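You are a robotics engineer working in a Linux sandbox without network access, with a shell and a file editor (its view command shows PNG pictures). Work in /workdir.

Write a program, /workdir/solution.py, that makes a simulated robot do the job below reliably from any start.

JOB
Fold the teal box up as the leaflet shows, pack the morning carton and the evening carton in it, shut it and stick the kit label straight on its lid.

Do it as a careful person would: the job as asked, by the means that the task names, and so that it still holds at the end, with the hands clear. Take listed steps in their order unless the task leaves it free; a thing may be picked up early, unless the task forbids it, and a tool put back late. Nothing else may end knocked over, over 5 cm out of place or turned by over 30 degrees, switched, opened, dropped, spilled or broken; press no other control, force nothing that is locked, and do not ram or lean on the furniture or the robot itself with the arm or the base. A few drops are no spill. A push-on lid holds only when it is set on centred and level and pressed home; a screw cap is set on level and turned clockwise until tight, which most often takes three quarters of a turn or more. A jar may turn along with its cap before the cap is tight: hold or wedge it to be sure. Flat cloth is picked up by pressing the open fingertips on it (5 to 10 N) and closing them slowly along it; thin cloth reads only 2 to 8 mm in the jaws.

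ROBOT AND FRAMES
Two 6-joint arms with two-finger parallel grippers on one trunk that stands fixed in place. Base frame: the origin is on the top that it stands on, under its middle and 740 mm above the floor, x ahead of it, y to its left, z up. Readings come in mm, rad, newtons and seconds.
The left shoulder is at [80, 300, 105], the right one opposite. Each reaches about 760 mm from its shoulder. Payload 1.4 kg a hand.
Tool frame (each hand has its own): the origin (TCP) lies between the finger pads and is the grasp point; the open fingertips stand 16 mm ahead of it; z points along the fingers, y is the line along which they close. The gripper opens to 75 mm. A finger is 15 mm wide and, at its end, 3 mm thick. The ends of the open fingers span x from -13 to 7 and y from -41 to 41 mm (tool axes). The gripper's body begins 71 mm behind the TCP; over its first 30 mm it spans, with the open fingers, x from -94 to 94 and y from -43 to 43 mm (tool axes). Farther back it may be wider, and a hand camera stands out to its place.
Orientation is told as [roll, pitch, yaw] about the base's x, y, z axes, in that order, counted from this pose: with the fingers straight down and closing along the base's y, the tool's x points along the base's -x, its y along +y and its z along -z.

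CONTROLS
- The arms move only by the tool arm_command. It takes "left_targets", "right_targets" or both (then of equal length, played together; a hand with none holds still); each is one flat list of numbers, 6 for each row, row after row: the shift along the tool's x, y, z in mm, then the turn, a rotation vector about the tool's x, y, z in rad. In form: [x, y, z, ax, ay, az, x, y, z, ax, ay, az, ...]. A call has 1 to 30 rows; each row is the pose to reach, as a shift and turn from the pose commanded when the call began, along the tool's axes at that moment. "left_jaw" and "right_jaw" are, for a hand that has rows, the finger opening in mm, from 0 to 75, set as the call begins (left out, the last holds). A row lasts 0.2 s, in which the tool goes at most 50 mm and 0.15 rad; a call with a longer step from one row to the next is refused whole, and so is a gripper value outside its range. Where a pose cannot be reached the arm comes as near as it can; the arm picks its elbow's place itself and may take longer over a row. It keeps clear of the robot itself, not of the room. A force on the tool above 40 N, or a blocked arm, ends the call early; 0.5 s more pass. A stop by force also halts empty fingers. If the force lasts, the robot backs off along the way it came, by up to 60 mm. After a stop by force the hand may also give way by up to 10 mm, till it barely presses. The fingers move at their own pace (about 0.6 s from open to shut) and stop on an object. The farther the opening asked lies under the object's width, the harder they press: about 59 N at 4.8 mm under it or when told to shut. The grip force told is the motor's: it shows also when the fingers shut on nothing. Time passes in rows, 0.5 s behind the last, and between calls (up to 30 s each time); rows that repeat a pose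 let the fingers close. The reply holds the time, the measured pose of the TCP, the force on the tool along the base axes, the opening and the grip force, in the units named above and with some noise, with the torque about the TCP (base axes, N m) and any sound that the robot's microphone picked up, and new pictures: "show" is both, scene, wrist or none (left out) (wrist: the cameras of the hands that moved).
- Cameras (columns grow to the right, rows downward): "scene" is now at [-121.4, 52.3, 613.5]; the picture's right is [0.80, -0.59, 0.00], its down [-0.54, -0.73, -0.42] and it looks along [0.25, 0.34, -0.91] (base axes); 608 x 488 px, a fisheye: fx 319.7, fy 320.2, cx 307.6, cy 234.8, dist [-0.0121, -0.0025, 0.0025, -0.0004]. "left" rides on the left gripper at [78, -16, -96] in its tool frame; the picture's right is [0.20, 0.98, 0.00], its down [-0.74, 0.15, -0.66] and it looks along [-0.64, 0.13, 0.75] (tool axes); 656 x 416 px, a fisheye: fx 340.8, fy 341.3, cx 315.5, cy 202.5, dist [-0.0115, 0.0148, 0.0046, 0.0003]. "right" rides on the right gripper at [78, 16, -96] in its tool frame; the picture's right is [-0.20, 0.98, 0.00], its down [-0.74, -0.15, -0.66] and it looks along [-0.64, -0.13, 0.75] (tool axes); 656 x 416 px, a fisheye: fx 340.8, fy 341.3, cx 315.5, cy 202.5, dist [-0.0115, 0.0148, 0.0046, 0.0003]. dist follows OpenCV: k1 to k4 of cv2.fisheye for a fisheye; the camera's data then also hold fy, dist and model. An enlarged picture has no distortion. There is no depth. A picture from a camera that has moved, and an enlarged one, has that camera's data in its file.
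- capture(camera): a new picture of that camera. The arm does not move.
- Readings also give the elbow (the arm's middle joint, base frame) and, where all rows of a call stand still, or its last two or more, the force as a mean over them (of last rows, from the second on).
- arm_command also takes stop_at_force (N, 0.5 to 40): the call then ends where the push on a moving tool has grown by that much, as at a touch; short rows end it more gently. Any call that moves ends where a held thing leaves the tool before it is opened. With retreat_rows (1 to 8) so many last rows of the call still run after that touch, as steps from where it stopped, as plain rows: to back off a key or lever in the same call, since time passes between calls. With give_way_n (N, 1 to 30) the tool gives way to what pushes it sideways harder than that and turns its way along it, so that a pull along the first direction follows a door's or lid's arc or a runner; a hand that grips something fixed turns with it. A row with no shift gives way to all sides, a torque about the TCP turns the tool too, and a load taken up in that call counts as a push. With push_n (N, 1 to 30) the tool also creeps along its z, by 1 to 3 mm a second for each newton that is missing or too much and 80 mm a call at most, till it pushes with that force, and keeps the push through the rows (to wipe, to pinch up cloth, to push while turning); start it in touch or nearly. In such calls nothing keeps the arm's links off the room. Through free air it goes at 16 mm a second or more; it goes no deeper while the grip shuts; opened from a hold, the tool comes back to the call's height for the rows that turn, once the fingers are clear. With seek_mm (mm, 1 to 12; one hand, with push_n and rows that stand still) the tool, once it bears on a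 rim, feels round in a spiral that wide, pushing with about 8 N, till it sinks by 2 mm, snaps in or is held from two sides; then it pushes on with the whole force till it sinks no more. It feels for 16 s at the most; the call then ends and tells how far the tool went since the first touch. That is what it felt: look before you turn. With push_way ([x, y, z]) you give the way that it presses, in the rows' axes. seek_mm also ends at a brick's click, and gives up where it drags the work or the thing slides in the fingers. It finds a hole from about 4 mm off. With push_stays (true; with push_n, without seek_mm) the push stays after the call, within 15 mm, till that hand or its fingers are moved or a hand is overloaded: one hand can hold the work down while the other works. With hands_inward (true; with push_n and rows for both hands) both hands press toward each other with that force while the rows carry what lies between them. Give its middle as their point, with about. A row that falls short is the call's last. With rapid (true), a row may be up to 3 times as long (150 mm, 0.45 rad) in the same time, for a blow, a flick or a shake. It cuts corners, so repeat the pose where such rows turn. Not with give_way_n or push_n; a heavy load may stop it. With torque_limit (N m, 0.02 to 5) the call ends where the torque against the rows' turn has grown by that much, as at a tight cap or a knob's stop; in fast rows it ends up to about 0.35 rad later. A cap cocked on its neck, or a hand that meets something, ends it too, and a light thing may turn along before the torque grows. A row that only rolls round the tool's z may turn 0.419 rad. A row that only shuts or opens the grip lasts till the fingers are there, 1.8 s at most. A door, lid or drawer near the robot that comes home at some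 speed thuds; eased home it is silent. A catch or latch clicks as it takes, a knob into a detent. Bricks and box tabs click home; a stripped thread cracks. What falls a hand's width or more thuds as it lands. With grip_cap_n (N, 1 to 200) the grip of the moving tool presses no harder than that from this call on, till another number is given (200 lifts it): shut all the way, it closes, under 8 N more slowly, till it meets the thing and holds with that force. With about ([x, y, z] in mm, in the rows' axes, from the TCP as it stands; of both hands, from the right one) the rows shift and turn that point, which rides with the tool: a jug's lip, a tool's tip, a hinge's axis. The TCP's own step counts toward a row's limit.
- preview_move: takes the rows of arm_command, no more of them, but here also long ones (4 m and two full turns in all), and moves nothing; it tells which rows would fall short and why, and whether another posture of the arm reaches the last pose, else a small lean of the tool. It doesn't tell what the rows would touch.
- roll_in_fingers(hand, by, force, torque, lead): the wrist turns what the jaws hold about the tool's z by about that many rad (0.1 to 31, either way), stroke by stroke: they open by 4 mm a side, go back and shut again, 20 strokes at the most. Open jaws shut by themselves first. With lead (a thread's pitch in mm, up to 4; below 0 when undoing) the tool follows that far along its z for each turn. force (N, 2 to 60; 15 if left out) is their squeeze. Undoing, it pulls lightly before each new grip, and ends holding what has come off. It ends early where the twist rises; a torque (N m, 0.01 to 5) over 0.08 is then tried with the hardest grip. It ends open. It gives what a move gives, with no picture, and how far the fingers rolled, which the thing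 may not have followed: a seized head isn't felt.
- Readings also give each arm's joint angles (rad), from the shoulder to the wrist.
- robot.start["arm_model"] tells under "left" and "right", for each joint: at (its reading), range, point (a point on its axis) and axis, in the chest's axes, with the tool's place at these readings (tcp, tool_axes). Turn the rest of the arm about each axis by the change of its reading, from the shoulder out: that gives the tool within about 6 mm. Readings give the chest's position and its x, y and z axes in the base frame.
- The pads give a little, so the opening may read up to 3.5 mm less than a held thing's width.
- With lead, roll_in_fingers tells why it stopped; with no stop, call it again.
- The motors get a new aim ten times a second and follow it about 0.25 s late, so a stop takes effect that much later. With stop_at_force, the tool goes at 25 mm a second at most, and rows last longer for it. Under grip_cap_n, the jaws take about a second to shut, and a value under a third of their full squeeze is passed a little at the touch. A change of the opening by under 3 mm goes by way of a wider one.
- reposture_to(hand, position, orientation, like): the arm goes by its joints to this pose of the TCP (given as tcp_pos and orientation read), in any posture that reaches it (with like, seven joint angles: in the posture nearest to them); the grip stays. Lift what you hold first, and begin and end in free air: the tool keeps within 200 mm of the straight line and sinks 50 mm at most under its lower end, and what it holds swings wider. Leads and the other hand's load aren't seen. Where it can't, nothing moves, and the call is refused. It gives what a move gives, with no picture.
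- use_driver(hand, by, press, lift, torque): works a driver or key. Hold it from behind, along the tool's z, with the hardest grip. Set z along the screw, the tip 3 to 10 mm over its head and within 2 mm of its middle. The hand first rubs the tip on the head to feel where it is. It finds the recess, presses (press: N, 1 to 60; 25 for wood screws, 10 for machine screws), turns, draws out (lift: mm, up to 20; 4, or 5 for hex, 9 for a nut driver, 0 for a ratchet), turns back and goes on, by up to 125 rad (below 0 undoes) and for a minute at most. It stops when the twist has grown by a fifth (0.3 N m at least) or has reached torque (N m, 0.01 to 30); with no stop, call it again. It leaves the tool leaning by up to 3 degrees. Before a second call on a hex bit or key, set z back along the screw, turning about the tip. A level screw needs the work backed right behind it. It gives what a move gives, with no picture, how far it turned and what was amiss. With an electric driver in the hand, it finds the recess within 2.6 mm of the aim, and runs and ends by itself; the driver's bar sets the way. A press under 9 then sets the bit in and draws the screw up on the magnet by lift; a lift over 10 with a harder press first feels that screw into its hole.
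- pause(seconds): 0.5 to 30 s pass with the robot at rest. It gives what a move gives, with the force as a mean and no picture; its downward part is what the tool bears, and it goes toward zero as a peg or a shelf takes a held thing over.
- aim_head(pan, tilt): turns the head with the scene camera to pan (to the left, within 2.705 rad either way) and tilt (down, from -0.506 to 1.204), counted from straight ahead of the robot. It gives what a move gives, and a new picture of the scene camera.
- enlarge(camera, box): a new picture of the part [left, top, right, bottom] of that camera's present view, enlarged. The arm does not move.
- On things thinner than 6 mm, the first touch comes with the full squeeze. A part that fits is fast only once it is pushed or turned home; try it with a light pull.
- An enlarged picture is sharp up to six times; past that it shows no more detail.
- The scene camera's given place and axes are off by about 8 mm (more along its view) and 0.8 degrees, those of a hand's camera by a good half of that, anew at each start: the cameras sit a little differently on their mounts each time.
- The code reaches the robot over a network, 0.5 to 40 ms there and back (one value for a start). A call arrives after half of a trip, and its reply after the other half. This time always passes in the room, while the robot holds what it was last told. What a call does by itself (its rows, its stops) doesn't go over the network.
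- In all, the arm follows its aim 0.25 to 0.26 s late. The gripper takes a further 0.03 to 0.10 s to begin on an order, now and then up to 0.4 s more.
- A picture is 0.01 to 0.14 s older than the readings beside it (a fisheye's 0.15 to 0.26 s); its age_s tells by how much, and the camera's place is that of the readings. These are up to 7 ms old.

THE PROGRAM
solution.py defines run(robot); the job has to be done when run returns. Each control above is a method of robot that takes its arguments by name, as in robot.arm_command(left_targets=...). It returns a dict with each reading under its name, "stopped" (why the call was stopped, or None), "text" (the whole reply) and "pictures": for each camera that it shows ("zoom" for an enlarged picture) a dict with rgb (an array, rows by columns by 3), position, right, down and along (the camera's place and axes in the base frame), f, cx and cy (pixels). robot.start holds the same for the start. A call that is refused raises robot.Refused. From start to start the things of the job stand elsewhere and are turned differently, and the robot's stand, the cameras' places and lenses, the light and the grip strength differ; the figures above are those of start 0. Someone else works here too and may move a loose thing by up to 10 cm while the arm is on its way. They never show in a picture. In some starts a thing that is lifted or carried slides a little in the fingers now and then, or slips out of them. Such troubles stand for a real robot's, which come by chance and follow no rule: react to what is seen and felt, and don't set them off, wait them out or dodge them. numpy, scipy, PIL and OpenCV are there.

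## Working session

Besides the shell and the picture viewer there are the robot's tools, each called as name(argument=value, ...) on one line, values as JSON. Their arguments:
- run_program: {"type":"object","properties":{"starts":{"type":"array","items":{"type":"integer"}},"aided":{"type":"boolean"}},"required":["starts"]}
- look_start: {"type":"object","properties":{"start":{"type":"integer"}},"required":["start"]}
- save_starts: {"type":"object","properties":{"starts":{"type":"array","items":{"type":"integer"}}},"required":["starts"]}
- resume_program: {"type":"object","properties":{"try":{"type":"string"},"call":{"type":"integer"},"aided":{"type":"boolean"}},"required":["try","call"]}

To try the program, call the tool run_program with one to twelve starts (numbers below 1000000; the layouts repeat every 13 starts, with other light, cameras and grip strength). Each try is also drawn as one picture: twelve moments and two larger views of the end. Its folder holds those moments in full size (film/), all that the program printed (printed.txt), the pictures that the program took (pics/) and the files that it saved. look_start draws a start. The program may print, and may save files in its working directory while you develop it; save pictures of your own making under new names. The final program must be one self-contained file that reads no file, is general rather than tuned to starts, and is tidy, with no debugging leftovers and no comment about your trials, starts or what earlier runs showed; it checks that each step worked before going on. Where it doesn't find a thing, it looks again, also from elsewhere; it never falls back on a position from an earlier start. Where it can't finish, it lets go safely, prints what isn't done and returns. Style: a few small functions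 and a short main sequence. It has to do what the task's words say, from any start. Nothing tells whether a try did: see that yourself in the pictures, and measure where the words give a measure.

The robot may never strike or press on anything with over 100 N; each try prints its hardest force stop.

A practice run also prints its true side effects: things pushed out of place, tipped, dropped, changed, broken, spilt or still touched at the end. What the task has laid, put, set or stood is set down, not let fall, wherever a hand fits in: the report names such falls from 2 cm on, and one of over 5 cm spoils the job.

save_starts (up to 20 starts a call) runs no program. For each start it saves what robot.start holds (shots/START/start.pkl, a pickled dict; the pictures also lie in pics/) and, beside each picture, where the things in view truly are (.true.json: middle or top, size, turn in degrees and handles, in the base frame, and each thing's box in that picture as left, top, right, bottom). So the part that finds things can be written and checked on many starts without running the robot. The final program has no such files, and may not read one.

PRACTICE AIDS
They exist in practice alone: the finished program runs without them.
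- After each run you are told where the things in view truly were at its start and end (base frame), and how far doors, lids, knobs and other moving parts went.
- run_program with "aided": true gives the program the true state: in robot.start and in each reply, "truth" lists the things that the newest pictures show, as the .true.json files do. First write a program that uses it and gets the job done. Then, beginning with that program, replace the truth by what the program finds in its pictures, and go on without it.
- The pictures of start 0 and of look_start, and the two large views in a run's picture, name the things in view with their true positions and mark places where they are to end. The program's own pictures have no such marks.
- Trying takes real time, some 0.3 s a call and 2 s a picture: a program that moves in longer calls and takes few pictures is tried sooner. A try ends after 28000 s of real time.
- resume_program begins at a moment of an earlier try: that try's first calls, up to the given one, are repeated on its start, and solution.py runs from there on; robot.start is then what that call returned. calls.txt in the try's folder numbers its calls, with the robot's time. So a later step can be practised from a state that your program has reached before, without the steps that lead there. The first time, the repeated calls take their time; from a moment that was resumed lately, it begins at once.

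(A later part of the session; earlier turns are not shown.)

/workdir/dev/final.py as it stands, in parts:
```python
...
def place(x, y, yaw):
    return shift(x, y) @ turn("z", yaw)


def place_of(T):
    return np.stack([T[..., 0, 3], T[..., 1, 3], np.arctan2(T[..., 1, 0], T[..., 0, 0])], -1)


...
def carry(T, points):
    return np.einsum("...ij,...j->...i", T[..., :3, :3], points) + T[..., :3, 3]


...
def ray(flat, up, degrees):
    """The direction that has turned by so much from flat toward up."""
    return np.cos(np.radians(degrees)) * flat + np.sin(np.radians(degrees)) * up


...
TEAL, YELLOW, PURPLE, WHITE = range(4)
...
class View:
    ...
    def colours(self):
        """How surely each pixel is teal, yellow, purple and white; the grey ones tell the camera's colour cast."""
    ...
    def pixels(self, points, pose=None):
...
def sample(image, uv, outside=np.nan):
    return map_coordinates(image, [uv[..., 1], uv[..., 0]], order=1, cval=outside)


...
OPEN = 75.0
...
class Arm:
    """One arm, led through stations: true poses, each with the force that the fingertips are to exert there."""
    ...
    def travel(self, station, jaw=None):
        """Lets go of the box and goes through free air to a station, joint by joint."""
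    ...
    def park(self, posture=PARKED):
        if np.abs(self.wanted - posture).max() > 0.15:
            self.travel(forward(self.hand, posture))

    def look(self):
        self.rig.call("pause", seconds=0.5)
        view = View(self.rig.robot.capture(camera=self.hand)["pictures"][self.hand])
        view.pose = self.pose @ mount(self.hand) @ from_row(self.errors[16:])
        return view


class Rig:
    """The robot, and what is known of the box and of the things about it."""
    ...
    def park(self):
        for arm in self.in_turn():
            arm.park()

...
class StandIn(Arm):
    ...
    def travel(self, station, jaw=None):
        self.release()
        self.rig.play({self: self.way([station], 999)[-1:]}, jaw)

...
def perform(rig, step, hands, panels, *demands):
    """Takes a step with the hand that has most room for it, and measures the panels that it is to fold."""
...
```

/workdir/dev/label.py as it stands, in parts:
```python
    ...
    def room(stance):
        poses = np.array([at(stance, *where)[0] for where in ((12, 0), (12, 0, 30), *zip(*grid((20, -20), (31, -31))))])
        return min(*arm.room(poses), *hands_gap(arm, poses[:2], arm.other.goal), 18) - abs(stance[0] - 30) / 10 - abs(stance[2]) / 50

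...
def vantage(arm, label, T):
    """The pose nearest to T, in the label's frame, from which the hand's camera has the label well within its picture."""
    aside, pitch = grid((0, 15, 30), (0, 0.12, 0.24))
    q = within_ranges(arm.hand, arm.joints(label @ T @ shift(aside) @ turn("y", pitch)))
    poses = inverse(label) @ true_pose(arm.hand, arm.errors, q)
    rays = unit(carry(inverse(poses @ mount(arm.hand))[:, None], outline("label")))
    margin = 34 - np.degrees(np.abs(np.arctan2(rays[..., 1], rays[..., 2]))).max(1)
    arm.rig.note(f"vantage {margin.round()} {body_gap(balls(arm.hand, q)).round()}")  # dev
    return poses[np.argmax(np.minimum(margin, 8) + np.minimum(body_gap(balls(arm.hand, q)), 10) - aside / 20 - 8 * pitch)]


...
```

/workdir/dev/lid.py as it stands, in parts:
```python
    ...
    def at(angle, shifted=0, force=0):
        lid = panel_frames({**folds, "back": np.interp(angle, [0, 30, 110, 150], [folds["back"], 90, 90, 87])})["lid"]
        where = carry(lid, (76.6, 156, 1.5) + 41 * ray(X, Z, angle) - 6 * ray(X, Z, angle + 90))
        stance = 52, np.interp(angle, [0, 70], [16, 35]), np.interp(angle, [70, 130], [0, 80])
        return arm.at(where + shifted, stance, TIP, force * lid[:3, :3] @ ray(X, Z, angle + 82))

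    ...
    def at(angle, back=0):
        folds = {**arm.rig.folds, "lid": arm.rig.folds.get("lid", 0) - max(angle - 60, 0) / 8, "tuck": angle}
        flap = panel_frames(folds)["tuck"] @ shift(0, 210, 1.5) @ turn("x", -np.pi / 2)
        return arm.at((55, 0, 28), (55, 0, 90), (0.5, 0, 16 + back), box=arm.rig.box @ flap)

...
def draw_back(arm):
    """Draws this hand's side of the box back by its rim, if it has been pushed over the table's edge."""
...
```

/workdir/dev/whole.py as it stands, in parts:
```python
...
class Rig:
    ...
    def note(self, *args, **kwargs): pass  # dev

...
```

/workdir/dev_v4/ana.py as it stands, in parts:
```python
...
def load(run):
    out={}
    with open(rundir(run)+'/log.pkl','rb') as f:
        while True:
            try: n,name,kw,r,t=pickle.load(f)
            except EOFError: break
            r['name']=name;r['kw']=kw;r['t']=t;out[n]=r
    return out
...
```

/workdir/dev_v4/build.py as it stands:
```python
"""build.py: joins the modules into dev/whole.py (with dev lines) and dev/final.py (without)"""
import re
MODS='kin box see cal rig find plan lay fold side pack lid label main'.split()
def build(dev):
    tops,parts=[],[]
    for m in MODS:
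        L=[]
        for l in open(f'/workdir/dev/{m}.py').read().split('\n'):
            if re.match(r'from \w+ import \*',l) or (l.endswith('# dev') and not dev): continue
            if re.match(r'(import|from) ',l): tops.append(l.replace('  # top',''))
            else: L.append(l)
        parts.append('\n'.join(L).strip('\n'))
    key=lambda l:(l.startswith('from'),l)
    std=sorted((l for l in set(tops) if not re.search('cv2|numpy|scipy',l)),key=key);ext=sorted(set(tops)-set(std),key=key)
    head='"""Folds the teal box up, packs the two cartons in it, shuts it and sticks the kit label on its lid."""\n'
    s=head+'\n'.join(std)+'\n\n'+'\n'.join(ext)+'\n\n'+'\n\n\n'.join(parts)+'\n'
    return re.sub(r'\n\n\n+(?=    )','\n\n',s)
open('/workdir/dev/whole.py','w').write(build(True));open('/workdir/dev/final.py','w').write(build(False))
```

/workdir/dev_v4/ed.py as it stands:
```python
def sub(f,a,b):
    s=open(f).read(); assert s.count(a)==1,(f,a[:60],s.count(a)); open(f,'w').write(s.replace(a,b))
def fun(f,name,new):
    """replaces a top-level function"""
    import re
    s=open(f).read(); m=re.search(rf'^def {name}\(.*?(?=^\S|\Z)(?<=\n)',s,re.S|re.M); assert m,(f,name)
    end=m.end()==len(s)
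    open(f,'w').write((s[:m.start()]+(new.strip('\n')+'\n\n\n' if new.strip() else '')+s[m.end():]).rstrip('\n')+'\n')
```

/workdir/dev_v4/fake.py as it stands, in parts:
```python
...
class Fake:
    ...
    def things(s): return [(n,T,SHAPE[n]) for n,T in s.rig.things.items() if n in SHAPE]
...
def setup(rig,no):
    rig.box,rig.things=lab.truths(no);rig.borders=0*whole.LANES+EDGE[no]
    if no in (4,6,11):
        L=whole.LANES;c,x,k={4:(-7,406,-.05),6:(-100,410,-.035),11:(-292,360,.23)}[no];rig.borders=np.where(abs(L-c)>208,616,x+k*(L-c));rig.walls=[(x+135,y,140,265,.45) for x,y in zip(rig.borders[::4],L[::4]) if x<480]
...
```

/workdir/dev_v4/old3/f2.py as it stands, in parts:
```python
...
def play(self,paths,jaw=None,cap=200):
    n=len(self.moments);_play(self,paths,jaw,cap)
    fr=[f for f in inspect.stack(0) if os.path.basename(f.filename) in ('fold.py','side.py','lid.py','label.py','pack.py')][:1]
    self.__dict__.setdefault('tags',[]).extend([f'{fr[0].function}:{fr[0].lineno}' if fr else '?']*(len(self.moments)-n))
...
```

View /workdir/pics/a.png

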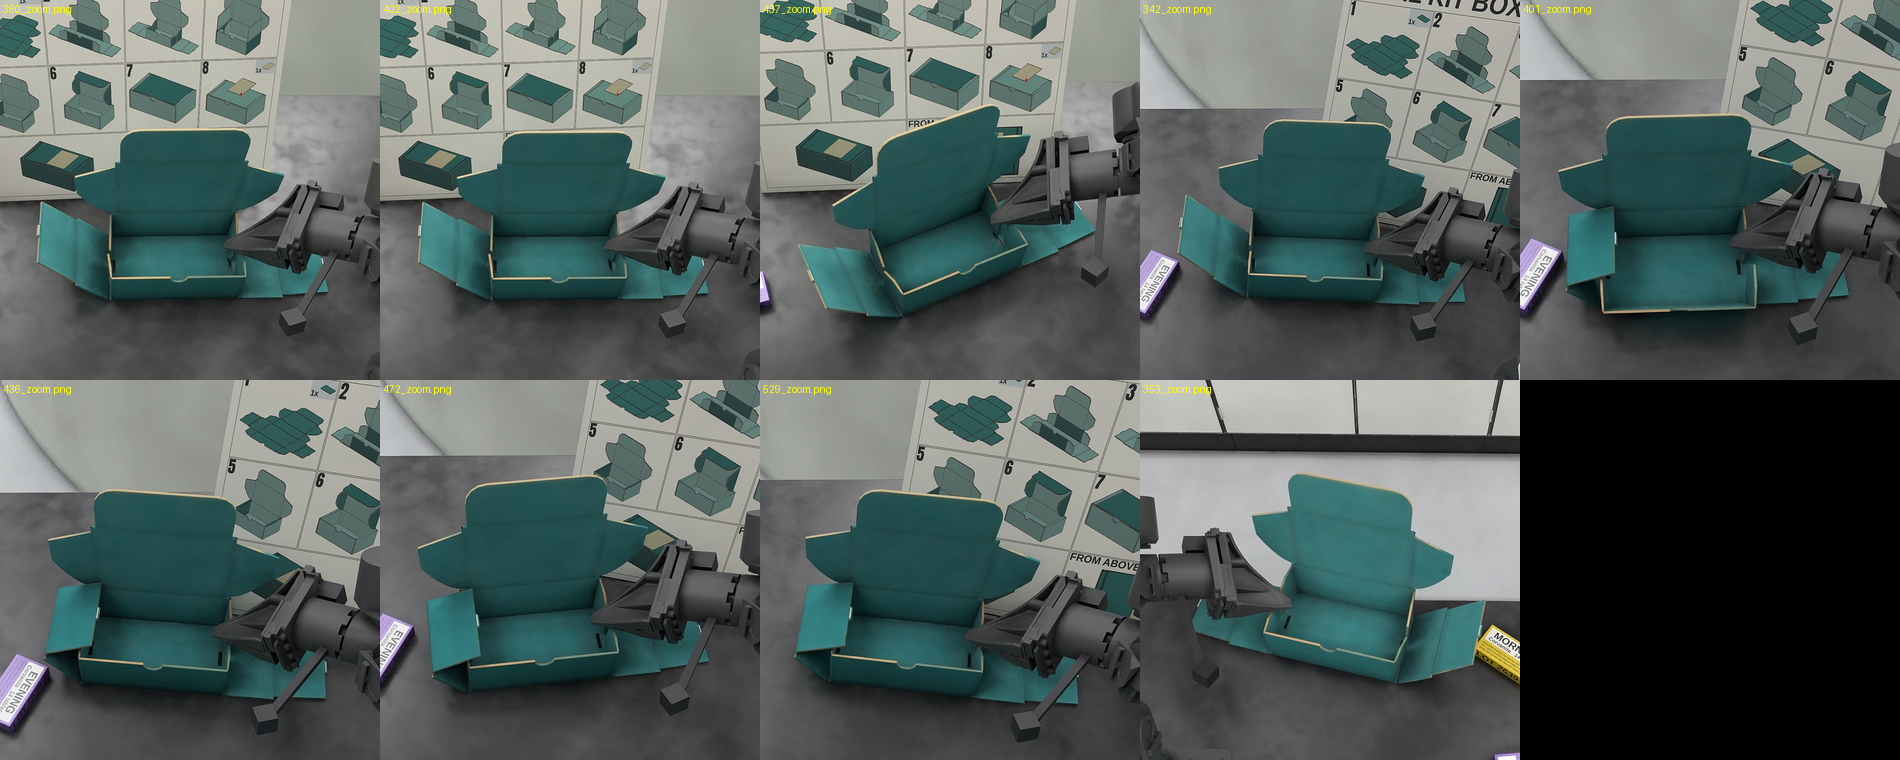

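```bash
cd /workdir/dev; cat > e_.py <<'EOF'
from ed import *
fun('lid.py','is_shut','''def beside_box(arm):
    return arm.at((150, -10, 115), (38, 0, 90))[0]


def sight_lid(arm):
    """The angles at which the hand's camera sees teal all along a line from the lid's hinge; the leaflet's drawings are too small for that."""
    arm.travel(beside_box(arm), jaw=OPEN)
    view, angles = arm.look(), np.arange(0, 79, 3)
    probes = (-74 * arm.side, 51.5, 60) + np.arange(30, 81, 5)[:, None, None] * ray(Z, -Y, angles[:, None])
    return angles[sample(view.colours[..., TEAL], view.pixels(carry(arm.rig.box, probes)), 0).min(0) > 0.5]


def is_shut(rig):
    """Looks from the side, and in doubt from both sides, since the head may look along a lid that stands ajar."""
    rig.park()
    rooms = {arm: arm.room(beside_box(arm)) for arm in rig.arms.values()}
    for arm in sorted(rooms, key=rooms.get, reverse=True)[:2 if min(rooms.values()) > 0 else 1]:
        ajar = sight_lid(arm)
        rig.note(f"lid probes {ajar}", arm)  # dev
        if len(ajar) > 1:
            rig.folds.update(lid=max(ajar[0], min(rig.folds["lid"], 35)), tuck=55)
        else:
            rig.folds.update(lid=181 - rig.folds["back"], tuck=90)
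        arm.park()
        if len(ajar) < 2:
            return True
    return False''')
sub('label.py','np.minimum(margin, 8)','np.minimum(margin, 5)')
EOF
python3 e_.py; python3 build.py
cat > t_.py <<'EOF'
import sys,os,numpy as np
import fake,lab,whole as W
os.makedirs('/tmp/fake_start8',exist_ok=True);os.chdir('/tmp/fake_start8')
f=fake.Fake(8);f.rig=rig=W.Rig(f);fake.setup(rig,8)
for n in ('morning','evening'): rig.things.pop(n)
rig.folds={n:90 for n in W.PANELS if n!='base'};rig.folds.update(lid=28,tuck=55);rig.box=W.place(275,-112,-1.88)
W.locate=lambda *a,**k:None;W.relocate=lambda r,**k:r.folds.update(k);rig.check=lambda g,c:g or print('check',c);rig.note=lambda s,*a,**k:print(s,[x.push.round(1) for x in a]) if s[:5]!='lid [' else 0
rig.mishaps=[(3,rig.box),((W.shut_lid,'left'),rig.box)]
rig.park();print(W.is_shut(rig));rig.folds.update(lid=28,tuck=55)
for a in rig.arms.values(): W.draw_back(a);print(W.place_of(rig.box))
W.perform(rig,W.shut_lid,W.SIDE,[]);W.sight_lid=lambda a:np.array([30,33,36]);print(W.is_shut(rig),rig.folds['lid'])
EOF
timeout 60 python3 t_.py 2>&1 | tail -20; for d in ../runs/084_start*; do grep "===" $d/out.txt | tail -1; done; cp final.py ../solution.py; python3 -c "import final"
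```

```text
lid probes [] [array([0., 0., 0.])]
True
rim held [array([ 0.,  0., -7.])]
[ 262.9 -109.7   -1.6]
[ 262.9 -109.7   -1.6]
>> shut_lid right 2 []
rim held [array([  0.,   0., -20.])]
Traceback (most recent call last):
  File "/workdir/dev/t_.py", line 11, in <module>
    W.perform(rig,W.shut_lid,W.SIDE,[]);W.sight_lid=lambda a:np.array([30,33,36]);print(W.is_shut(rig),rig.folds['lid'])
    ~~~~~~~~~^^^^^^^^^^^^^^^^^^^^^^^^^^
  File "/workdir/dev/whole.py", line 2271, in perform
    rig.save(rig.stage)  # dev
    ^^^^^^^^
AttributeError: 'Rig' object has no attribute 'save'. Did you mean: 'state'?
=== call 257 t=609 real=1077 fold_walls
=== call 454 t=1107 real=2237 shut_box
=== call 587 t=1378 real=2713 stick_label
=== call 617 t=1480 real=2945 stick_label
=== call 620 t=1495 real=2857 stick_label
=== call 540 t=1307 real=2574 place_label
=== call 618 t=1405 real=2694 stick_label
=== call 560 t=1322 real=2644 place_label
=== call 677 t=1564 real=3108 stick_label
=== call 747 t=1817 real=3366 stick_label
=== call 575 t=1384 real=2799 stick_label
=== call 527 t=1222 real=2440 stick_label
```

```bash
cd /workdir/runs; for r in $(ls | cut -c1-3 | sort -u | tail -32); do n=$(ls -d ${r}_start* | wc -l); echo -n "$r n=$n: "; for d in $(ls -d ${r}_start* | head -2); do [ -f $d/out.txt ] && grep "===" $d/out.txt | sed -n '1p;$p' | awk '{printf "%s %s | ",$4,$5}'; done; echo; done | grep real
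```

```text
060 n=2: t=112 real=212 | t=415 real=621 | t=94 real=175 | t=153 real=267 | 
061 n=1: t=155 real=64 | t=155 real=64 | 
066 n=7: t=120 real=235 | t=453 real=739 | 
067 n=4: t=98 real=200 | t=98 real=200 | t=100 real=202 | t=100 real=202 | 
068 n=4: t=137 real=220 | t=137 real=220 | t=97 real=165 | t=568 real=1042 | 
069 n=1: t=686 real=165 | t=768 real=267 | 
073 n=1: t=677 real=203 | t=1024 real=819 | 
074 n=10: t=122 real=268 | t=556 real=958 | t=105 real=234 | t=105 real=234 | 
075 n=12: t=119 real=321 | t=878 real=1479 | t=95 real=301 | t=1256 real=2182 | 
076 n=12: t=121 real=308 | t=1068 real=1944 | t=116 real=284 | t=1368 real=2467 | 
077 n=12: t=123 real=280 | t=1123 real=1983 | t=98 real=247 | t=1428 real=2674 | 
078 n=12: t=124 real=255 | t=1786 real=2887 | t=124 real=257 | t=1576 real=2480 | 
079 n=1: t=1200 real=209 | t=1252 real=302 | 
080 n=1: t=1160 real=182 | t=1160 real=182 | 
081 n=1: t=1223 real=259 | t=1232 real=266 | 
082 n=1: t=1174 real=161 | t=1325 real=404 | 
083 n=1: t=1176 real=225 | t=1259 real=367 | 
084 n=12: t=98 real=249 | t=609 real=1077 | t=120 real=301 | t=1107 real=2237 | 
085 n=10: t=216 real=427 | t=216 real=427 | 
```

```bash
cd /workdir/dev; cp final.py /workdir/final_v5.py; cp final.py ../solution.py; cat >> ../solution.py <<'EOF'


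import time

untimed_run, untimed_call, BEGUN = run, Rig.call, time.time()


def timed_call(rig, control, **arguments):
    if time.time() - BEGUN > 4260 or rig.state["clock"] > 1900:
        raise TimeoutError
    return untimed_call(rig, control, **arguments)


def run(robot):
    Rig.call = timed_call
    try:
        untimed_run(robot)
    except TimeoutError:
        print("Stopped: the time is up. The job is not done.")
EOF
cd /workdir; python3 - <<'EOF'
import pickle,solution as S
class R:
    class Refused(Exception): pass
    start=dict(pickle.load(open('shots/0/start.pkl','rb')),clock=1901)
S.run(R())
import numpy as np
rig=S.Rig(R());rig.folds={'lid':0,'back':90};rig.box=S.place(250,0,-1.57);S.Arm.park=lambda a:None;seen=[]
S.sight_lid=lambda a:(seen.append(a.hand),np.array([30,33,36]))[1];print(S.is_shut(rig),rig.folds,seen)
EOF
grep -c "note(" solution.py
```

```text
Stopped: the time is up. The job is not done.
False {'lid': np.int64(30), 'back': 90, 'tuck': 55} ['left', 'right']
0
```

run_program(starts=[105,106,107,108,109,110,111,112,113,114,115,116], aided=false)

```text
start 105: the program ran to its end; ended at 951 s after 364 calls; force stops 0; side effects: none; picture: runs/088_start105/film.png
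truly, at the start (base frame, mm): teal box middle [199.0, -129.0, 2.0], turned 125.0 degrees; morning carton middle [187.0, -470.0, 9.0], turned 18.0 degrees; teal box inside top [196.0, -131.0, 3.0], turned 125.0 degrees; evening carton middle [65.0, -475.0, 9.0], turned 57.0 degrees; kit label middle [228.0, 170.0, 75.0], turned 94.0 degrees; teal box left inner wall middle [304.0, -279.0, 2.0], turned to -0.0 degrees (shut 90.0, open 0.0); teal box left wall top middle [285.0, -253.0, 2.0], turned to -0.0 degrees (shut 90.0, open 0.0); teal box left front ear middle [326.0, -171.0, 2.0], turned to -0.0 degrees (shut 90.0, open 0.0); teal box left outer wall middle [267.0, -226.0, 2.0], turned to -0.0 degrees (shut 90.0, open 0.0); teal box left back ear middle [195.0, -262.0, 2.0], turned to 0.0 degrees (shut 90.0, open 0.0); label feeder middle [188.0, 167.0, 38.0], turned 94.0 degrees; teal box front wall middle [266.0, -83.0, 2.0], turned to 0.0 degrees (shut 90.0, open 0.0); teal box left lid wing middle [124.0, -301.0, 2.0], turned to 0.0 degrees (shut 90.0, open 0.0); teal box back wall middle [133.0, -175.0, 2.0], turned to -0.0 degrees (shut 90.0, open 0.0); teal box lid middle [68.0, -220.0, 2.0], turned to -0.0 degrees (shut 90.0, open 0.0); teal box right front ear middle [203.0, 5.0, 2.0], turned to -0.0 degrees (shut 90.0, open 0.0)
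truly, at the end (base frame, mm): teal box middle [222.0, -109.0, 2.0], turned -126.0 degrees; morning carton middle [187.0, -470.0, 9.0], turned 18.0 degrees; teal box inside top [225.0, -112.0, 3.0], turned -126.0 degrees; evening carton middle [65.0, -475.0, 9.0], turned 57.0 degrees; kit label middle [228.0, 170.0, 75.0], turned 94.0 degrees; teal box right lid wing middle [236.0, -241.0, 104.0], turned to 0.8 degrees (shut 90.0, open 0.0); teal box tuck flap middle [315.0, -177.0, 175.0], turned to -1.0 degrees (shut 90.0, open 0.0); teal box lid middle [294.0, -162.0, 104.0], turned to 0.0 degrees (shut 90.0, open 0.0); teal box right back ear middle [204.0, -202.0, 36.0], turned to 87.8 degrees (shut 90.0, open 0.0); teal box back wall middle [272.0, -146.0, 29.0], turned to 69.7 degrees (shut 90.0, open 0.0); label feeder middle [188.0, 167.0, 38.0], turned 94.0 degrees; teal box left lid wing middle [351.0, -82.0, 104.0], turned to 1.2 degrees (shut 90.0, open 0.0); teal box right inner wall middle [114.0, -257.0, 3.0], turned to 1.2 degrees (shut 90.0, open 0.0); teal box right wall top middle [133.0, -232.0, 2.0], turned to 0.9 degrees (shut 90.0, open 0.0); teal box right outer wall middle [152.0, -205.0, 2.0], turned to -0.1 degrees (shut 90.0, open 0.0); teal box right front ear middle [127.0, -147.0, 37.0], turned to 86.9 degrees (shut 90.0, open 0.0)
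truly, parts that move: teal box left inner wall turns from 90 (shut) to 0 (open) degrees: -0 at the start, -1.3 to 8.2 on the way, 1.3 at the end; teal box left wall top turns from 90 (shut) to 0 (open) degrees: -0 at the start, -1.3 to 9.1 on the way, 1.3 at the end; teal box left front ear turns from 90 (shut) to 0 (open) degrees: -0 at the start, -0 to 146.6 on the way, 85.3 at the end; teal box left outer wall turns from 90 (shut) to 0 (open) degrees: -0 at the start, -1.4 to 84.7 on the way, 44.3 at the end; teal box left back ear turns from 90 (shut) to 0 (open) degrees: 0 at the start, -1.5 to 147.4 on the way, 85.4 at the end; teal box front wall turns from 90 (shut) to 0 (open) degrees: 0 at the start, 0 to 100 on the way, 46.7 at the end; teal box left lid wing turns from 90 (shut) to 0 (open) degrees: 0 at the start, 0 to 10.1 on the way, 1.2 at the end; teal box back wall turns from 90 (shut) to 0 (open) degrees: -0 at the start, -0.2 to 86.3 on the way, 69.7 at the end
At 674 s: the left hand's grasp missed
At 700 s: the left hand's grasp missed
At 723 s: the right hand's grasp missed
At 747 s: the left hand's grasp missed
At 772 s: the right hand's grasp missed
At 797 s: the left hand's grasp missed
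At 822 s: the right hand's grasp missed
At 846 s: the left hand's grasp missed
At 870 s: the right hand's grasp missed
At 894 s: the left hand's grasp missed
At 919 s: the right hand's grasp missed
At 944 s: the left hand's grasp missed
Stopped: the left hand's grasp missed. Not done: folding the box up, packing the cartons, shutting the box, sticking the label on.

start 106: the program ran to its end; ended at 1465 s after 600 calls; force stops 0; side effects: none; picture: runs/088_start106/film.png
truly, at the start (base frame, mm): teal box middle [240.0, -308.0, 2.0], turned 83.0 degrees; morning carton middle [29.0, -480.0, 9.0], turned -102.0 degrees; teal box inside top [236.0, -308.0, 3.0], turned 83.0 degrees; evening carton middle [181.0, -645.0, 9.0], turned 31.0 degrees; kit label middle [186.0, 142.0, 75.0], turned 117.0 degrees; teal box front wall middle [321.0, -318.0, 2.0], turned to -0.0 degrees (shut 90.0, open 0.0); teal box right front ear middle [332.0, -211.0, 2.0], turned to -0.0 degrees (shut 90.0, open 0.0); teal box left front ear middle [307.0, -424.0, 2.0], turned to -0.0 degrees (shut 90.0, open 0.0); teal box right outer wall middle [255.0, -191.0, 2.0], turned to -0.0 degrees (shut 90.0, open 0.0); teal box right wall top middle [259.0, -158.0, 2.0], turned to -0.0 degrees (shut 90.0, open 0.0); teal box right inner wall middle [262.0, -127.0, 2.0], turned to -0.0 degrees (shut 90.0, open 0.0); teal box left outer wall middle [226.0, -425.0, 2.0], turned to -0.0 degrees (shut 90.0, open 0.0); teal box back wall middle [160.0, -298.0, 2.0], turned to -0.0 degrees (shut 90.0, open 0.0); teal box left wall top middle [222.0, -458.0, 2.0], turned to -0.0 degrees (shut 90.0, open 0.0); teal box right back ear middle [174.0, -192.0, 2.0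], turned to 0.0 degrees (shut 90.0, open 0.0); teal box left inner wall middle [218.0, -490.0, 2.0], turned to -0.0 degrees (shut 90.0, open 0.0)
truly, at the end (base frame, mm): teal box middle [251.0, -76.0, 2.0], turned -91.0 degrees; kit label middle [252.0, -99.0, 60.0], turned 88.0 degrees; teal box right wall top middle [250.0, -161.0, 60.0], turned to 94.3 degrees (shut 90.0, open 0.0); teal box right back ear middle [281.0, -161.0, 31.0], turned to 89.4 degrees (shut 90.0, open 0.0); teal box right outer wall middle [250.0, -164.0, 31.0], turned to 89.5 degrees (shut 90.0, open 0.0); teal box right lid wing middle [257.0, -150.0, 37.0], turned to 96.8 degrees (shut 90.0, open 0.0); teal box right inner wall middle [250.0, -157.0, 31.0], turned to 85.0 degrees (shut 90.0, open 0.0); teal box right front ear middle [219.0, -160.0, 32.0], turned to 89.4 degrees (shut 90.0, open 0.0); teal box lid middle [257.0, -76.0, 58.0], turned to 96.5 degrees (shut 90.0, open 0.0); teal box back wall middle [305.0, -76.0, 31.0], turned to 86.1 degrees (shut 90.0, open 0.0); label feeder middle [150.0, 123.0, 38.0], turned 117.0 degrees; teal box tuck flap middle [205.0, -75.0, 30.0], turned to 82.3 degrees (shut 90.0, open 0.0); teal box front wall middle [197.0, -75.0, 31.0], turned to 84.8 degrees (shut 90.0, open 0.0); teal box left wall top middle [252.0, 10.0, 61.0], turned to 89.4 degrees (shut 90.0, open 0.0); teal box left lid wing middle [259.0, -1.0, 37.0], turned to 96.4 degrees (shut 90.0, open 0.0); teal box left outer wall middle [253.0, 13.0, 31.0], turned to 89.5 degrees (shut 90.0, open 0.0)
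truly, parts that move: teal box front wall turns from 90 (shut) to 0 (open) degrees: -0 at the start, -0 to 99.6 on the way, 84.8 at the end; teal box right front ear turns from 90 (shut) to 0 (open) degrees: -0 at the start, -0 to 154.3 on the way, 89.4 at the end; teal box left front ear turns from 90 (shut) to 0 (open) degrees: -0 at the start, -0 to 141.8 on the way, 89.4 at the end; teal box right outer wall turns from 90 (shut) to 0 (open) degrees: -0 at the start, -2.4 to 90.4 on the way, 89.5 at the end; teal box right wall top turns from 90 (shut) to 0 (open) degrees: -0 at the start, -1.5 to 94.6 on the way, 94.3 at the end; teal box right inner wall turns from 90 (shut) to 0 (open) degrees: -0 at the start, -1.5 to 97.1 on the way, 85 at the end; teal box left outer wall turns from 90 (shut) to 0 (open) degrees: -0 at the start, -0.1 to 90.4 on the way, 89.5 at the end; teal box back wall turns from 90 (shut) to 0 (open) degrees: -0 at the start, -0.1 to 91.3 on the way, 86.1 at the end

start 107: the program ran to its end; ended at 1344 s after 554 calls; force stops 0; side effects: none; picture: runs/088_start107/film.png
truly, at the start (base frame, mm): teal box middle [187.0, 137.0, 2.0], turned 58.0 degrees; morning carton middle [224.0, -156.0, 9.0], turned -128.0 degrees; teal box inside top [184.0, 139.0, 3.0], turned 58.0 degrees; evening carton middle [43.0, -148.0, 9.0], turned 5.0 degrees; kit label middle [146.0, 476.0, 75.0], turned 88.0 degrees; teal box right inner wall middle [284.0, 292.0, 2.0], turned to -0.0 degrees (shut 90.0, open 0.0); teal box right wall top middle [267.0, 265.0, 2.0], turned to -0.0 degrees (shut 90.0, open 0.0); teal box right front ear middle [312.0, 186.0, 2.0], turned to -0.0 degrees (shut 90.0, open 0.0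); teal box right outer wall middle [250.0, 237.0, 2.0], turned to -0.0 degrees (shut 90.0, open 0.0); teal box right back ear middle [177.0, 270.0, 2.0], turned to 0.0 degrees (shut 90.0, open 0.0); teal box front wall middle [255.0, 94.0, 2.0], turned to 0.0 degrees (shut 90.0, open 0.0); teal box right lid wing middle [103.0, 306.0, 2.0], turned to 0.0 degrees (shut 90.0, open 0.0); teal box back wall middle [118.0, 180.0, 2.0], turned to -0.0 degrees (shut 90.0, open 0.0); label feeder middle [106.0, 478.0, 38.0], turned 88.0 degrees; teal box left front ear middle [197.0, 4.0, 2.0], turned to -0.0 degrees (shut 90.0, open 0.0); teal box lid middle [51.0, 222.0, 2.0], turned to -0.0 degrees (shut 90.0, open 0.0)
truly, at the end (base frame, mm): teal box middle [241.0, 50.0, 2.0], turned -93.0 degrees; kit label middle [236.0, 31.0, 60.0], turned -90.0 degrees; label feeder middle [106.0, 478.0, 38.0], turned 88.0 degrees; teal box left wall top middle [245.0, 135.0, 60.0], turned to 92.0 degrees (shut 90.0, open 0.0); teal box left inner wall middle [244.0, 131.0, 32.0], turned to 87.3 degrees (shut 90.0, open 0.0); teal box left lid wing middle [246.0, 123.0, 37.0], turned to 98.7 degrees (shut 90.0, open 0.0); teal box lid middle [242.0, 50.0, 58.0], turned to 92.2 degrees (shut 90.0, open 0.0); teal box back wall middle [292.0, 47.0, 31.0], turned to 90.5 degrees (shut 90.0, open 0.0); teal box right wall top middle [237.0, -36.0, 60.0], turned to 93.9 degrees (shut 90.0, open 0.0); teal box right outer wall middle [237.0, -39.0, 31.0], turned to 89.5 degrees (shut 90.0, open 0.0); teal box tuck flap middle [192.0, 52.0, 30.0], turned to 87.1 degrees (shut 90.0, open 0.0); teal box front wall middle [187.0, 52.0, 31.0], turned to 84.6 degrees (shut 90.0, open 0.0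); teal box right inner wall middle [237.0, -32.0, 31.0], turned to 85.4 degrees (shut 90.0, open 0.0); teal box right lid wing middle [239.0, -25.0, 37.0], turned to 96.0 degrees (shut 90.0, open 0.0); teal box right front ear middle [205.0, -34.0, 32.0], turned to 89.4 degrees (shut 90.0, open 0.0); red tray middle [100.0, -690.0, 18.0], turned 90.0 degrees
truly, parts that move: teal box right inner wall turns from 90 (shut) to 0 (open) degrees: -0 at the start, -1.6 to 92.6 on the way, 85.4 at the end; teal box right wall top turns from 90 (shut) to 0 (open) degrees: -0 at the start, -1.8 to 99.3 on the way, 93.9 at the end; teal box right front ear turns from 90 (shut) to 0 (open) degrees: -0 at the start, -0 to 145.2 on the way, 89.4 at the end; teal box right outer wall turns from 90 (shut) to 0 (open) degrees: -0 at the start, -1 to 90.4 on the way, 89.5 at the end; teal box right back ear turns from 90 (shut) to 0 (open) degrees: 0 at the start, -1.3 to 150 on the way, 89.4 at the end; teal box front wall turns from 90 (shut) to 0 (open) degrees: 0 at the start, -0.1 to 100.1 on the way, 84.6 at the end; teal box right lid wing turns from 90 (shut) to 0 (open) degrees: 0 at the start, 0 to 165 on the way, 96 at the end; teal box back wall turns from 90 (shut) to 0 (open) degrees: -0 at the start, -0.2 to 92.9 on the way, 90.5 at the end
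At 192 s: the left hand is blocked

start 108: the program ran to its end; ended at 1542 s after 640 calls; force stops 0; side effects: none; picture: runs/088_start108/film.png
truly, at the start (base frame, mm): teal box middle [133.0, -89.0, 2.0], turned -75.0 degrees; morning carton middle [34.0, 162.0, 9.0], turned -162.0 degrees; teal box inside top [137.0, -88.0, 3.0], turned -75.0 degrees; evening carton middle [225.0, 220.0, 9.0], turned -73.0 degrees; kit label middle [243.0, -424.0, 75.0], turned -94.0 degrees; label feeder middle [283.0, -427.0, 38.0], turned -94.0 degrees; teal box right lid wing middle [314.0, -143.0, 2.0], turned to 0.0 degrees (shut 90.0, open 0.0); teal box right back ear middle [238.0, -173.0, 2.0], turned to 0.0 degrees (shut 90.0, open 0.0); teal box right inner wall middle [180.0, -266.0, 2.0], turned to -0.0 degrees (shut 90.0, open 0.0); teal box right wall top middle [172.0, -235.0, 2.0], turned to -0.0 degrees (shut 90.0, open 0.0); teal box right outer wall middle [163.0, -203.0, 2.0], turned to -0.0 degrees (shut 90.0, open 0.0); teal box tuck flap middle [362.0, -29.0, 2.0], turned to -0.0 degrees (shut 90.0, open 0.0); teal box lid middle [288.0, -48.0, 2.0], turned to -0.0 degrees (shut 90.0, open 0.0); teal box left lid wing middle [264.0, 47.0, 2.0], turned to 0.0 degrees (shut 90.0, open 0.0); box leaflet middle [503.0, -2.0, 133.0], turned -87.0 degrees; teal box back wall middle [212.0, -68.0, 2.0], turned to -0.0 degrees (shut 90.0, open 0.0)
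truly, at the end (base frame, mm): teal box middle [286.0, -16.0, 2.0], turned -75.0 degrees; kit label middle [298.0, -27.0, 60.0], turned -72.0 degrees; label feeder middle [283.0, -427.0, 38.0], turned -94.0 degrees; teal box right wall top middle [308.0, -99.0, 61.0], turned to 88.9 degrees (shut 90.0, open 0.0); teal box right front ear middle [276.0, -107.0, 32.0], turned to 89.4 degrees (shut 90.0, open 0.0); teal box right outer wall middle [308.0, -102.0, 31.0], turned to 89.5 degrees (shut 90.0, open 0.0); teal box right inner wall middle [307.0, -95.0, 32.0], turned to 90.4 degrees (shut 90.0, open 0.0); teal box right back ear middle [338.0, -91.0, 31.0], turned to 89.4 degrees (shut 90.0, open 0.0); teal box right lid wing middle [312.0, -86.0, 37.0], turned to 98.9 degrees (shut 90.0, open 0.0); teal box left wall top middle [264.0, 66.0, 61.0], turned to 88.9 degrees (shut 90.0, open 0.0); teal box left outer wall middle [263.0, 69.0, 31.0], turned to 89.5 degrees (shut 90.0, open 0.0); teal box left inner wall middle [265.0, 62.0, 32.0], turned to 90.4 degrees (shut 90.0, open 0.0); teal box left lid wing middle [274.0, 58.0, 37.0], turned to 96.0 degrees (shut 90.0, open 0.0); teal box left front ear middle [233.0, 58.0, 32.0], turned to 89.4 degrees (shut 90.0, open 0.0); teal box lid middle [292.0, -15.0, 58.0], turned to 97.6 degrees (shut 90.0, open 0.0); teal box front wall middle [233.0, -30.0, 31.0], turned to 83.4 degrees (shut 90.0, open 0.0)
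truly, parts that move: teal box right lid wing turns from 90 (shut) to 0 (open) degrees: 0 at the start, -0.1 to 170.7 on the way, 98.9 at the end; teal box right back ear turns from 90 (shut) to 0 (open) degrees: 0 at the start, -5 to 154.6 on the way, 89.4 at the end; teal box right inner wall turns from 90 (shut) to 0 (open) degrees: -0 at the start, -0 to 99.1 on the way, 90.4 at the end; teal box right wall top turns from 90 (shut) to 0 (open) degrees: -0 at the start, -0.1 to 91 on the way, 88.9 at the end; teal box right outer wall turns from 90 (shut) to 0 (open) degrees: -0 at the start, -0 to 90.4 on the way, 89.5 at the end; teal box tuck flap turns from 90 (shut) to 0 (open) degrees: -0 at the start, -0.2 to 103.7 on the way, 81 at the end; teal box lid turns from 90 (shut) to 0 (open) degrees: -0 at the start, -3.7 to 97.8 on the way, 97.6 at the end; teal box left lid wing turns from 90 (shut) to 0 (open) degrees: 0 at the start, 0 to 166.9 on the way, 96 at the end
At 806 s: the front and the back wall do not stand upright
At 850 s: the front and the back wall do not stand upright
At 931 s: the front and the back wall do not stand upright

start 109: the program ran to its end; ended at 1447 s after 597 calls; force stops 0; side effects: none; picture: runs/088_start109/film.png
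truly, at the start (base frame, mm): teal box middle [173.0, 134.0, 2.0], turned 104.0 degrees; morning carton middle [195.0, -190.0, 9.0], turned 50.0 degrees; teal box inside top [169.0, 133.0, 3.0], turned 104.0 degrees; evening carton middle [31.0, -116.0, 9.0], turned -81.0 degrees; kit label middle [139.0, 497.0, 75.0], turned 99.0 degrees; teal box right front ear middle [223.0, 257.0, 2.0], turned to -0.0 degrees (shut 90.0, open 0.0); teal box front wall middle [251.0, 154.0, 2.0], turned to 0.0 degrees (shut 90.0, open 0.0); teal box right outer wall middle [144.0, 248.0, 2.0], turned to -0.0 degrees (shut 90.0, open 0.0); teal box right wall top middle [136.0, 280.0, 2.0], turned to -0.0 degrees (shut 90.0, open 0.0); teal box right inner wall middle [128.0, 311.0, 2.0], turned to -0.0 degrees (shut 90.0, open 0.0); teal box left front ear middle [276.0, 49.0, 2.0], turned to -0.0 degrees (shut 90.0, open 0.0); teal box left inner wall middle [217.0, -43.0, 2.0], turned to -0.0 degrees (shut 90.0, open 0.0); teal box right back ear middle [69.0, 219.0, 2.0], turned to 0.0 degrees (shut 90.0, open 0.0); teal box left outer wall middle [201.0, 19.0, 2.0], turned to -0.0 degrees (shut 90.0, open 0.0); teal box left wall top middle [209.0, -12.0, 2.0], turned to -0.0 degrees (shut 90.0, open 0.0); label feeder middle [99.0, 490.0, 38.0], turned 99.0 degrees
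truly, at the end (base frame, mm): teal box middle [266.0, 61.0, 2.0], turned -88.0 degrees; kit label middle [260.0, 35.0, 60.0], turned -90.0 degrees; teal box left wall top middle [263.0, 146.0, 61.0], turned to 90.3 degrees (shut 90.0, open 0.0); label feeder middle [99.0, 490.0, 38.0], turned 99.0 degrees; teal box left inner wall middle [263.0, 142.0, 32.0], turned to 89.0 degrees (shut 90.0, open 0.0); teal box lid middle [266.0, 61.0, 58.0], turned to 91.3 degrees (shut 90.0, open 0.0); teal box back wall middle [317.0, 63.0, 31.0], turned to 91.3 degrees (shut 90.0, open 0.0); teal box right wall top middle [269.0, -24.0, 61.0], turned to 90.3 degrees (shut 90.0, open 0.0); teal box tuck flap middle [217.0, 59.0, 30.0], turned to 88.0 degrees (shut 90.0, open 0.0); teal box front wall middle [212.0, 59.0, 31.0], turned to 83.6 degrees (shut 90.0, open 0.0); teal box right outer wall middle [269.0, -28.0, 31.0], turned to 89.5 degrees (shut 90.0, open 0.0); teal box right inner wall middle [269.0, -20.0, 32.0], turned to 89.0 degrees (shut 90.0, open 0.0); teal box right front ear middle [237.0, -25.0, 32.0], turned to 89.4 degrees (shut 90.0, open 0.0); teal box right lid wing middle [270.0, -14.0, 37.0], turned to 94.7 degrees (shut 90.0, open 0.0); red tray middle [100.0, -690.0, 18.0], turned 90.0 degrees
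truly, parts that move: teal box right front ear turns from 90 (shut) to 0 (open) degrees: -0 at the start, -0 to 145 on the way, 89.4 at the end; teal box front wall turns from 90 (shut) to 0 (open) degrees: 0 at the start, -0.1 to 99 on the way, 83.6 at the end; teal box right outer wall turns from 90 (shut) to 0 (open) degrees: -0 at the start, -0 to 90.4 on the way, 89.5 at the end; teal box right wall top turns from 90 (shut) to 0 (open) degrees: -0 at the start, -0.6 to 99.4 on the way, 90.3 at the end; teal box right inner wall turns from 90 (shut) to 0 (open) degrees: -0 at the start, -0.5 to 97.4 on the way, 89 at the end; teal box left front ear turns from 90 (shut) to 0 (open) degrees: -0 at the start, -0 to 157.7 on the way, 89.4 at the end; teal box left inner wall turns from 90 (shut) to 0 (open) degrees: -0 at the start, -1.9 to 99 on the way, 89 at the end; teal box right back ear turns from 90 (shut) to 0 (open) degrees: 0 at the start, -1.4 to 149.4 on the way, 89.5 at the end
At 347 s: the back panel springs back
At 438 s: the back panel springs back
At 818 s: the right hand is blocked

start 110: the program ran to its end; ended at 1526 s after 634 calls; force stops 1, the hardest at 40 N; side effects: none; picture: runs/088_start110/film.png
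truly, at the start (base frame, mm): teal box middle [149.0, -120.0, 2.0], turned -121.0 degrees; morning carton middle [236.0, 274.0, 9.0], turned 45.0 degrees; teal box inside top [152.0, -122.0, 3.0], turned -121.0 degrees; evening carton middle [127.0, 210.0, 9.0], turned 85.0 degrees; kit label middle [195.0, -466.0, 75.0], turned -121.0 degrees; teal box tuck flap middle [351.0, -242.0, 2.0], turned to -0.0 degrees (shut 90.0, open 0.0); teal box lid middle [286.0, -203.0, 2.0], turned to -0.0 degrees (shut 90.0, open 0.0); teal box right lid wing middle [236.0, -287.0, 2.0], turned to 0.0 degrees (shut 90.0, open 0.0); teal box left lid wing middle [337.0, -119.0, 2.0], turned to 0.0 degrees (shut 90.0, open 0.0); box leaflet middle [506.0, -97.0, 133.0], turned -88.0 degrees; teal box back wall middle [219.0, -162.0, 2.0], turned to -0.0 degrees (shut 90.0, open 0.0); label feeder middle [229.0, -486.0, 38.0], turned -121.0 degrees; teal box right back ear middle [162.0, -253.0, 2.0], turned to 0.0 degrees (shut 90.0, open 0.0); teal box left back ear middle [273.0, -69.0, 2.0], turned to 0.0 degrees (shut 90.0, open 0.0); teal box left inner wall middle [244.0, 37.0, 2.0], turned to -0.0 degrees (shut 90.0, open 0.0); teal box right outer wall middle [88.0, -221.0, 2.0], turned to -0.0 degrees (shut 90.0, open 0.0)
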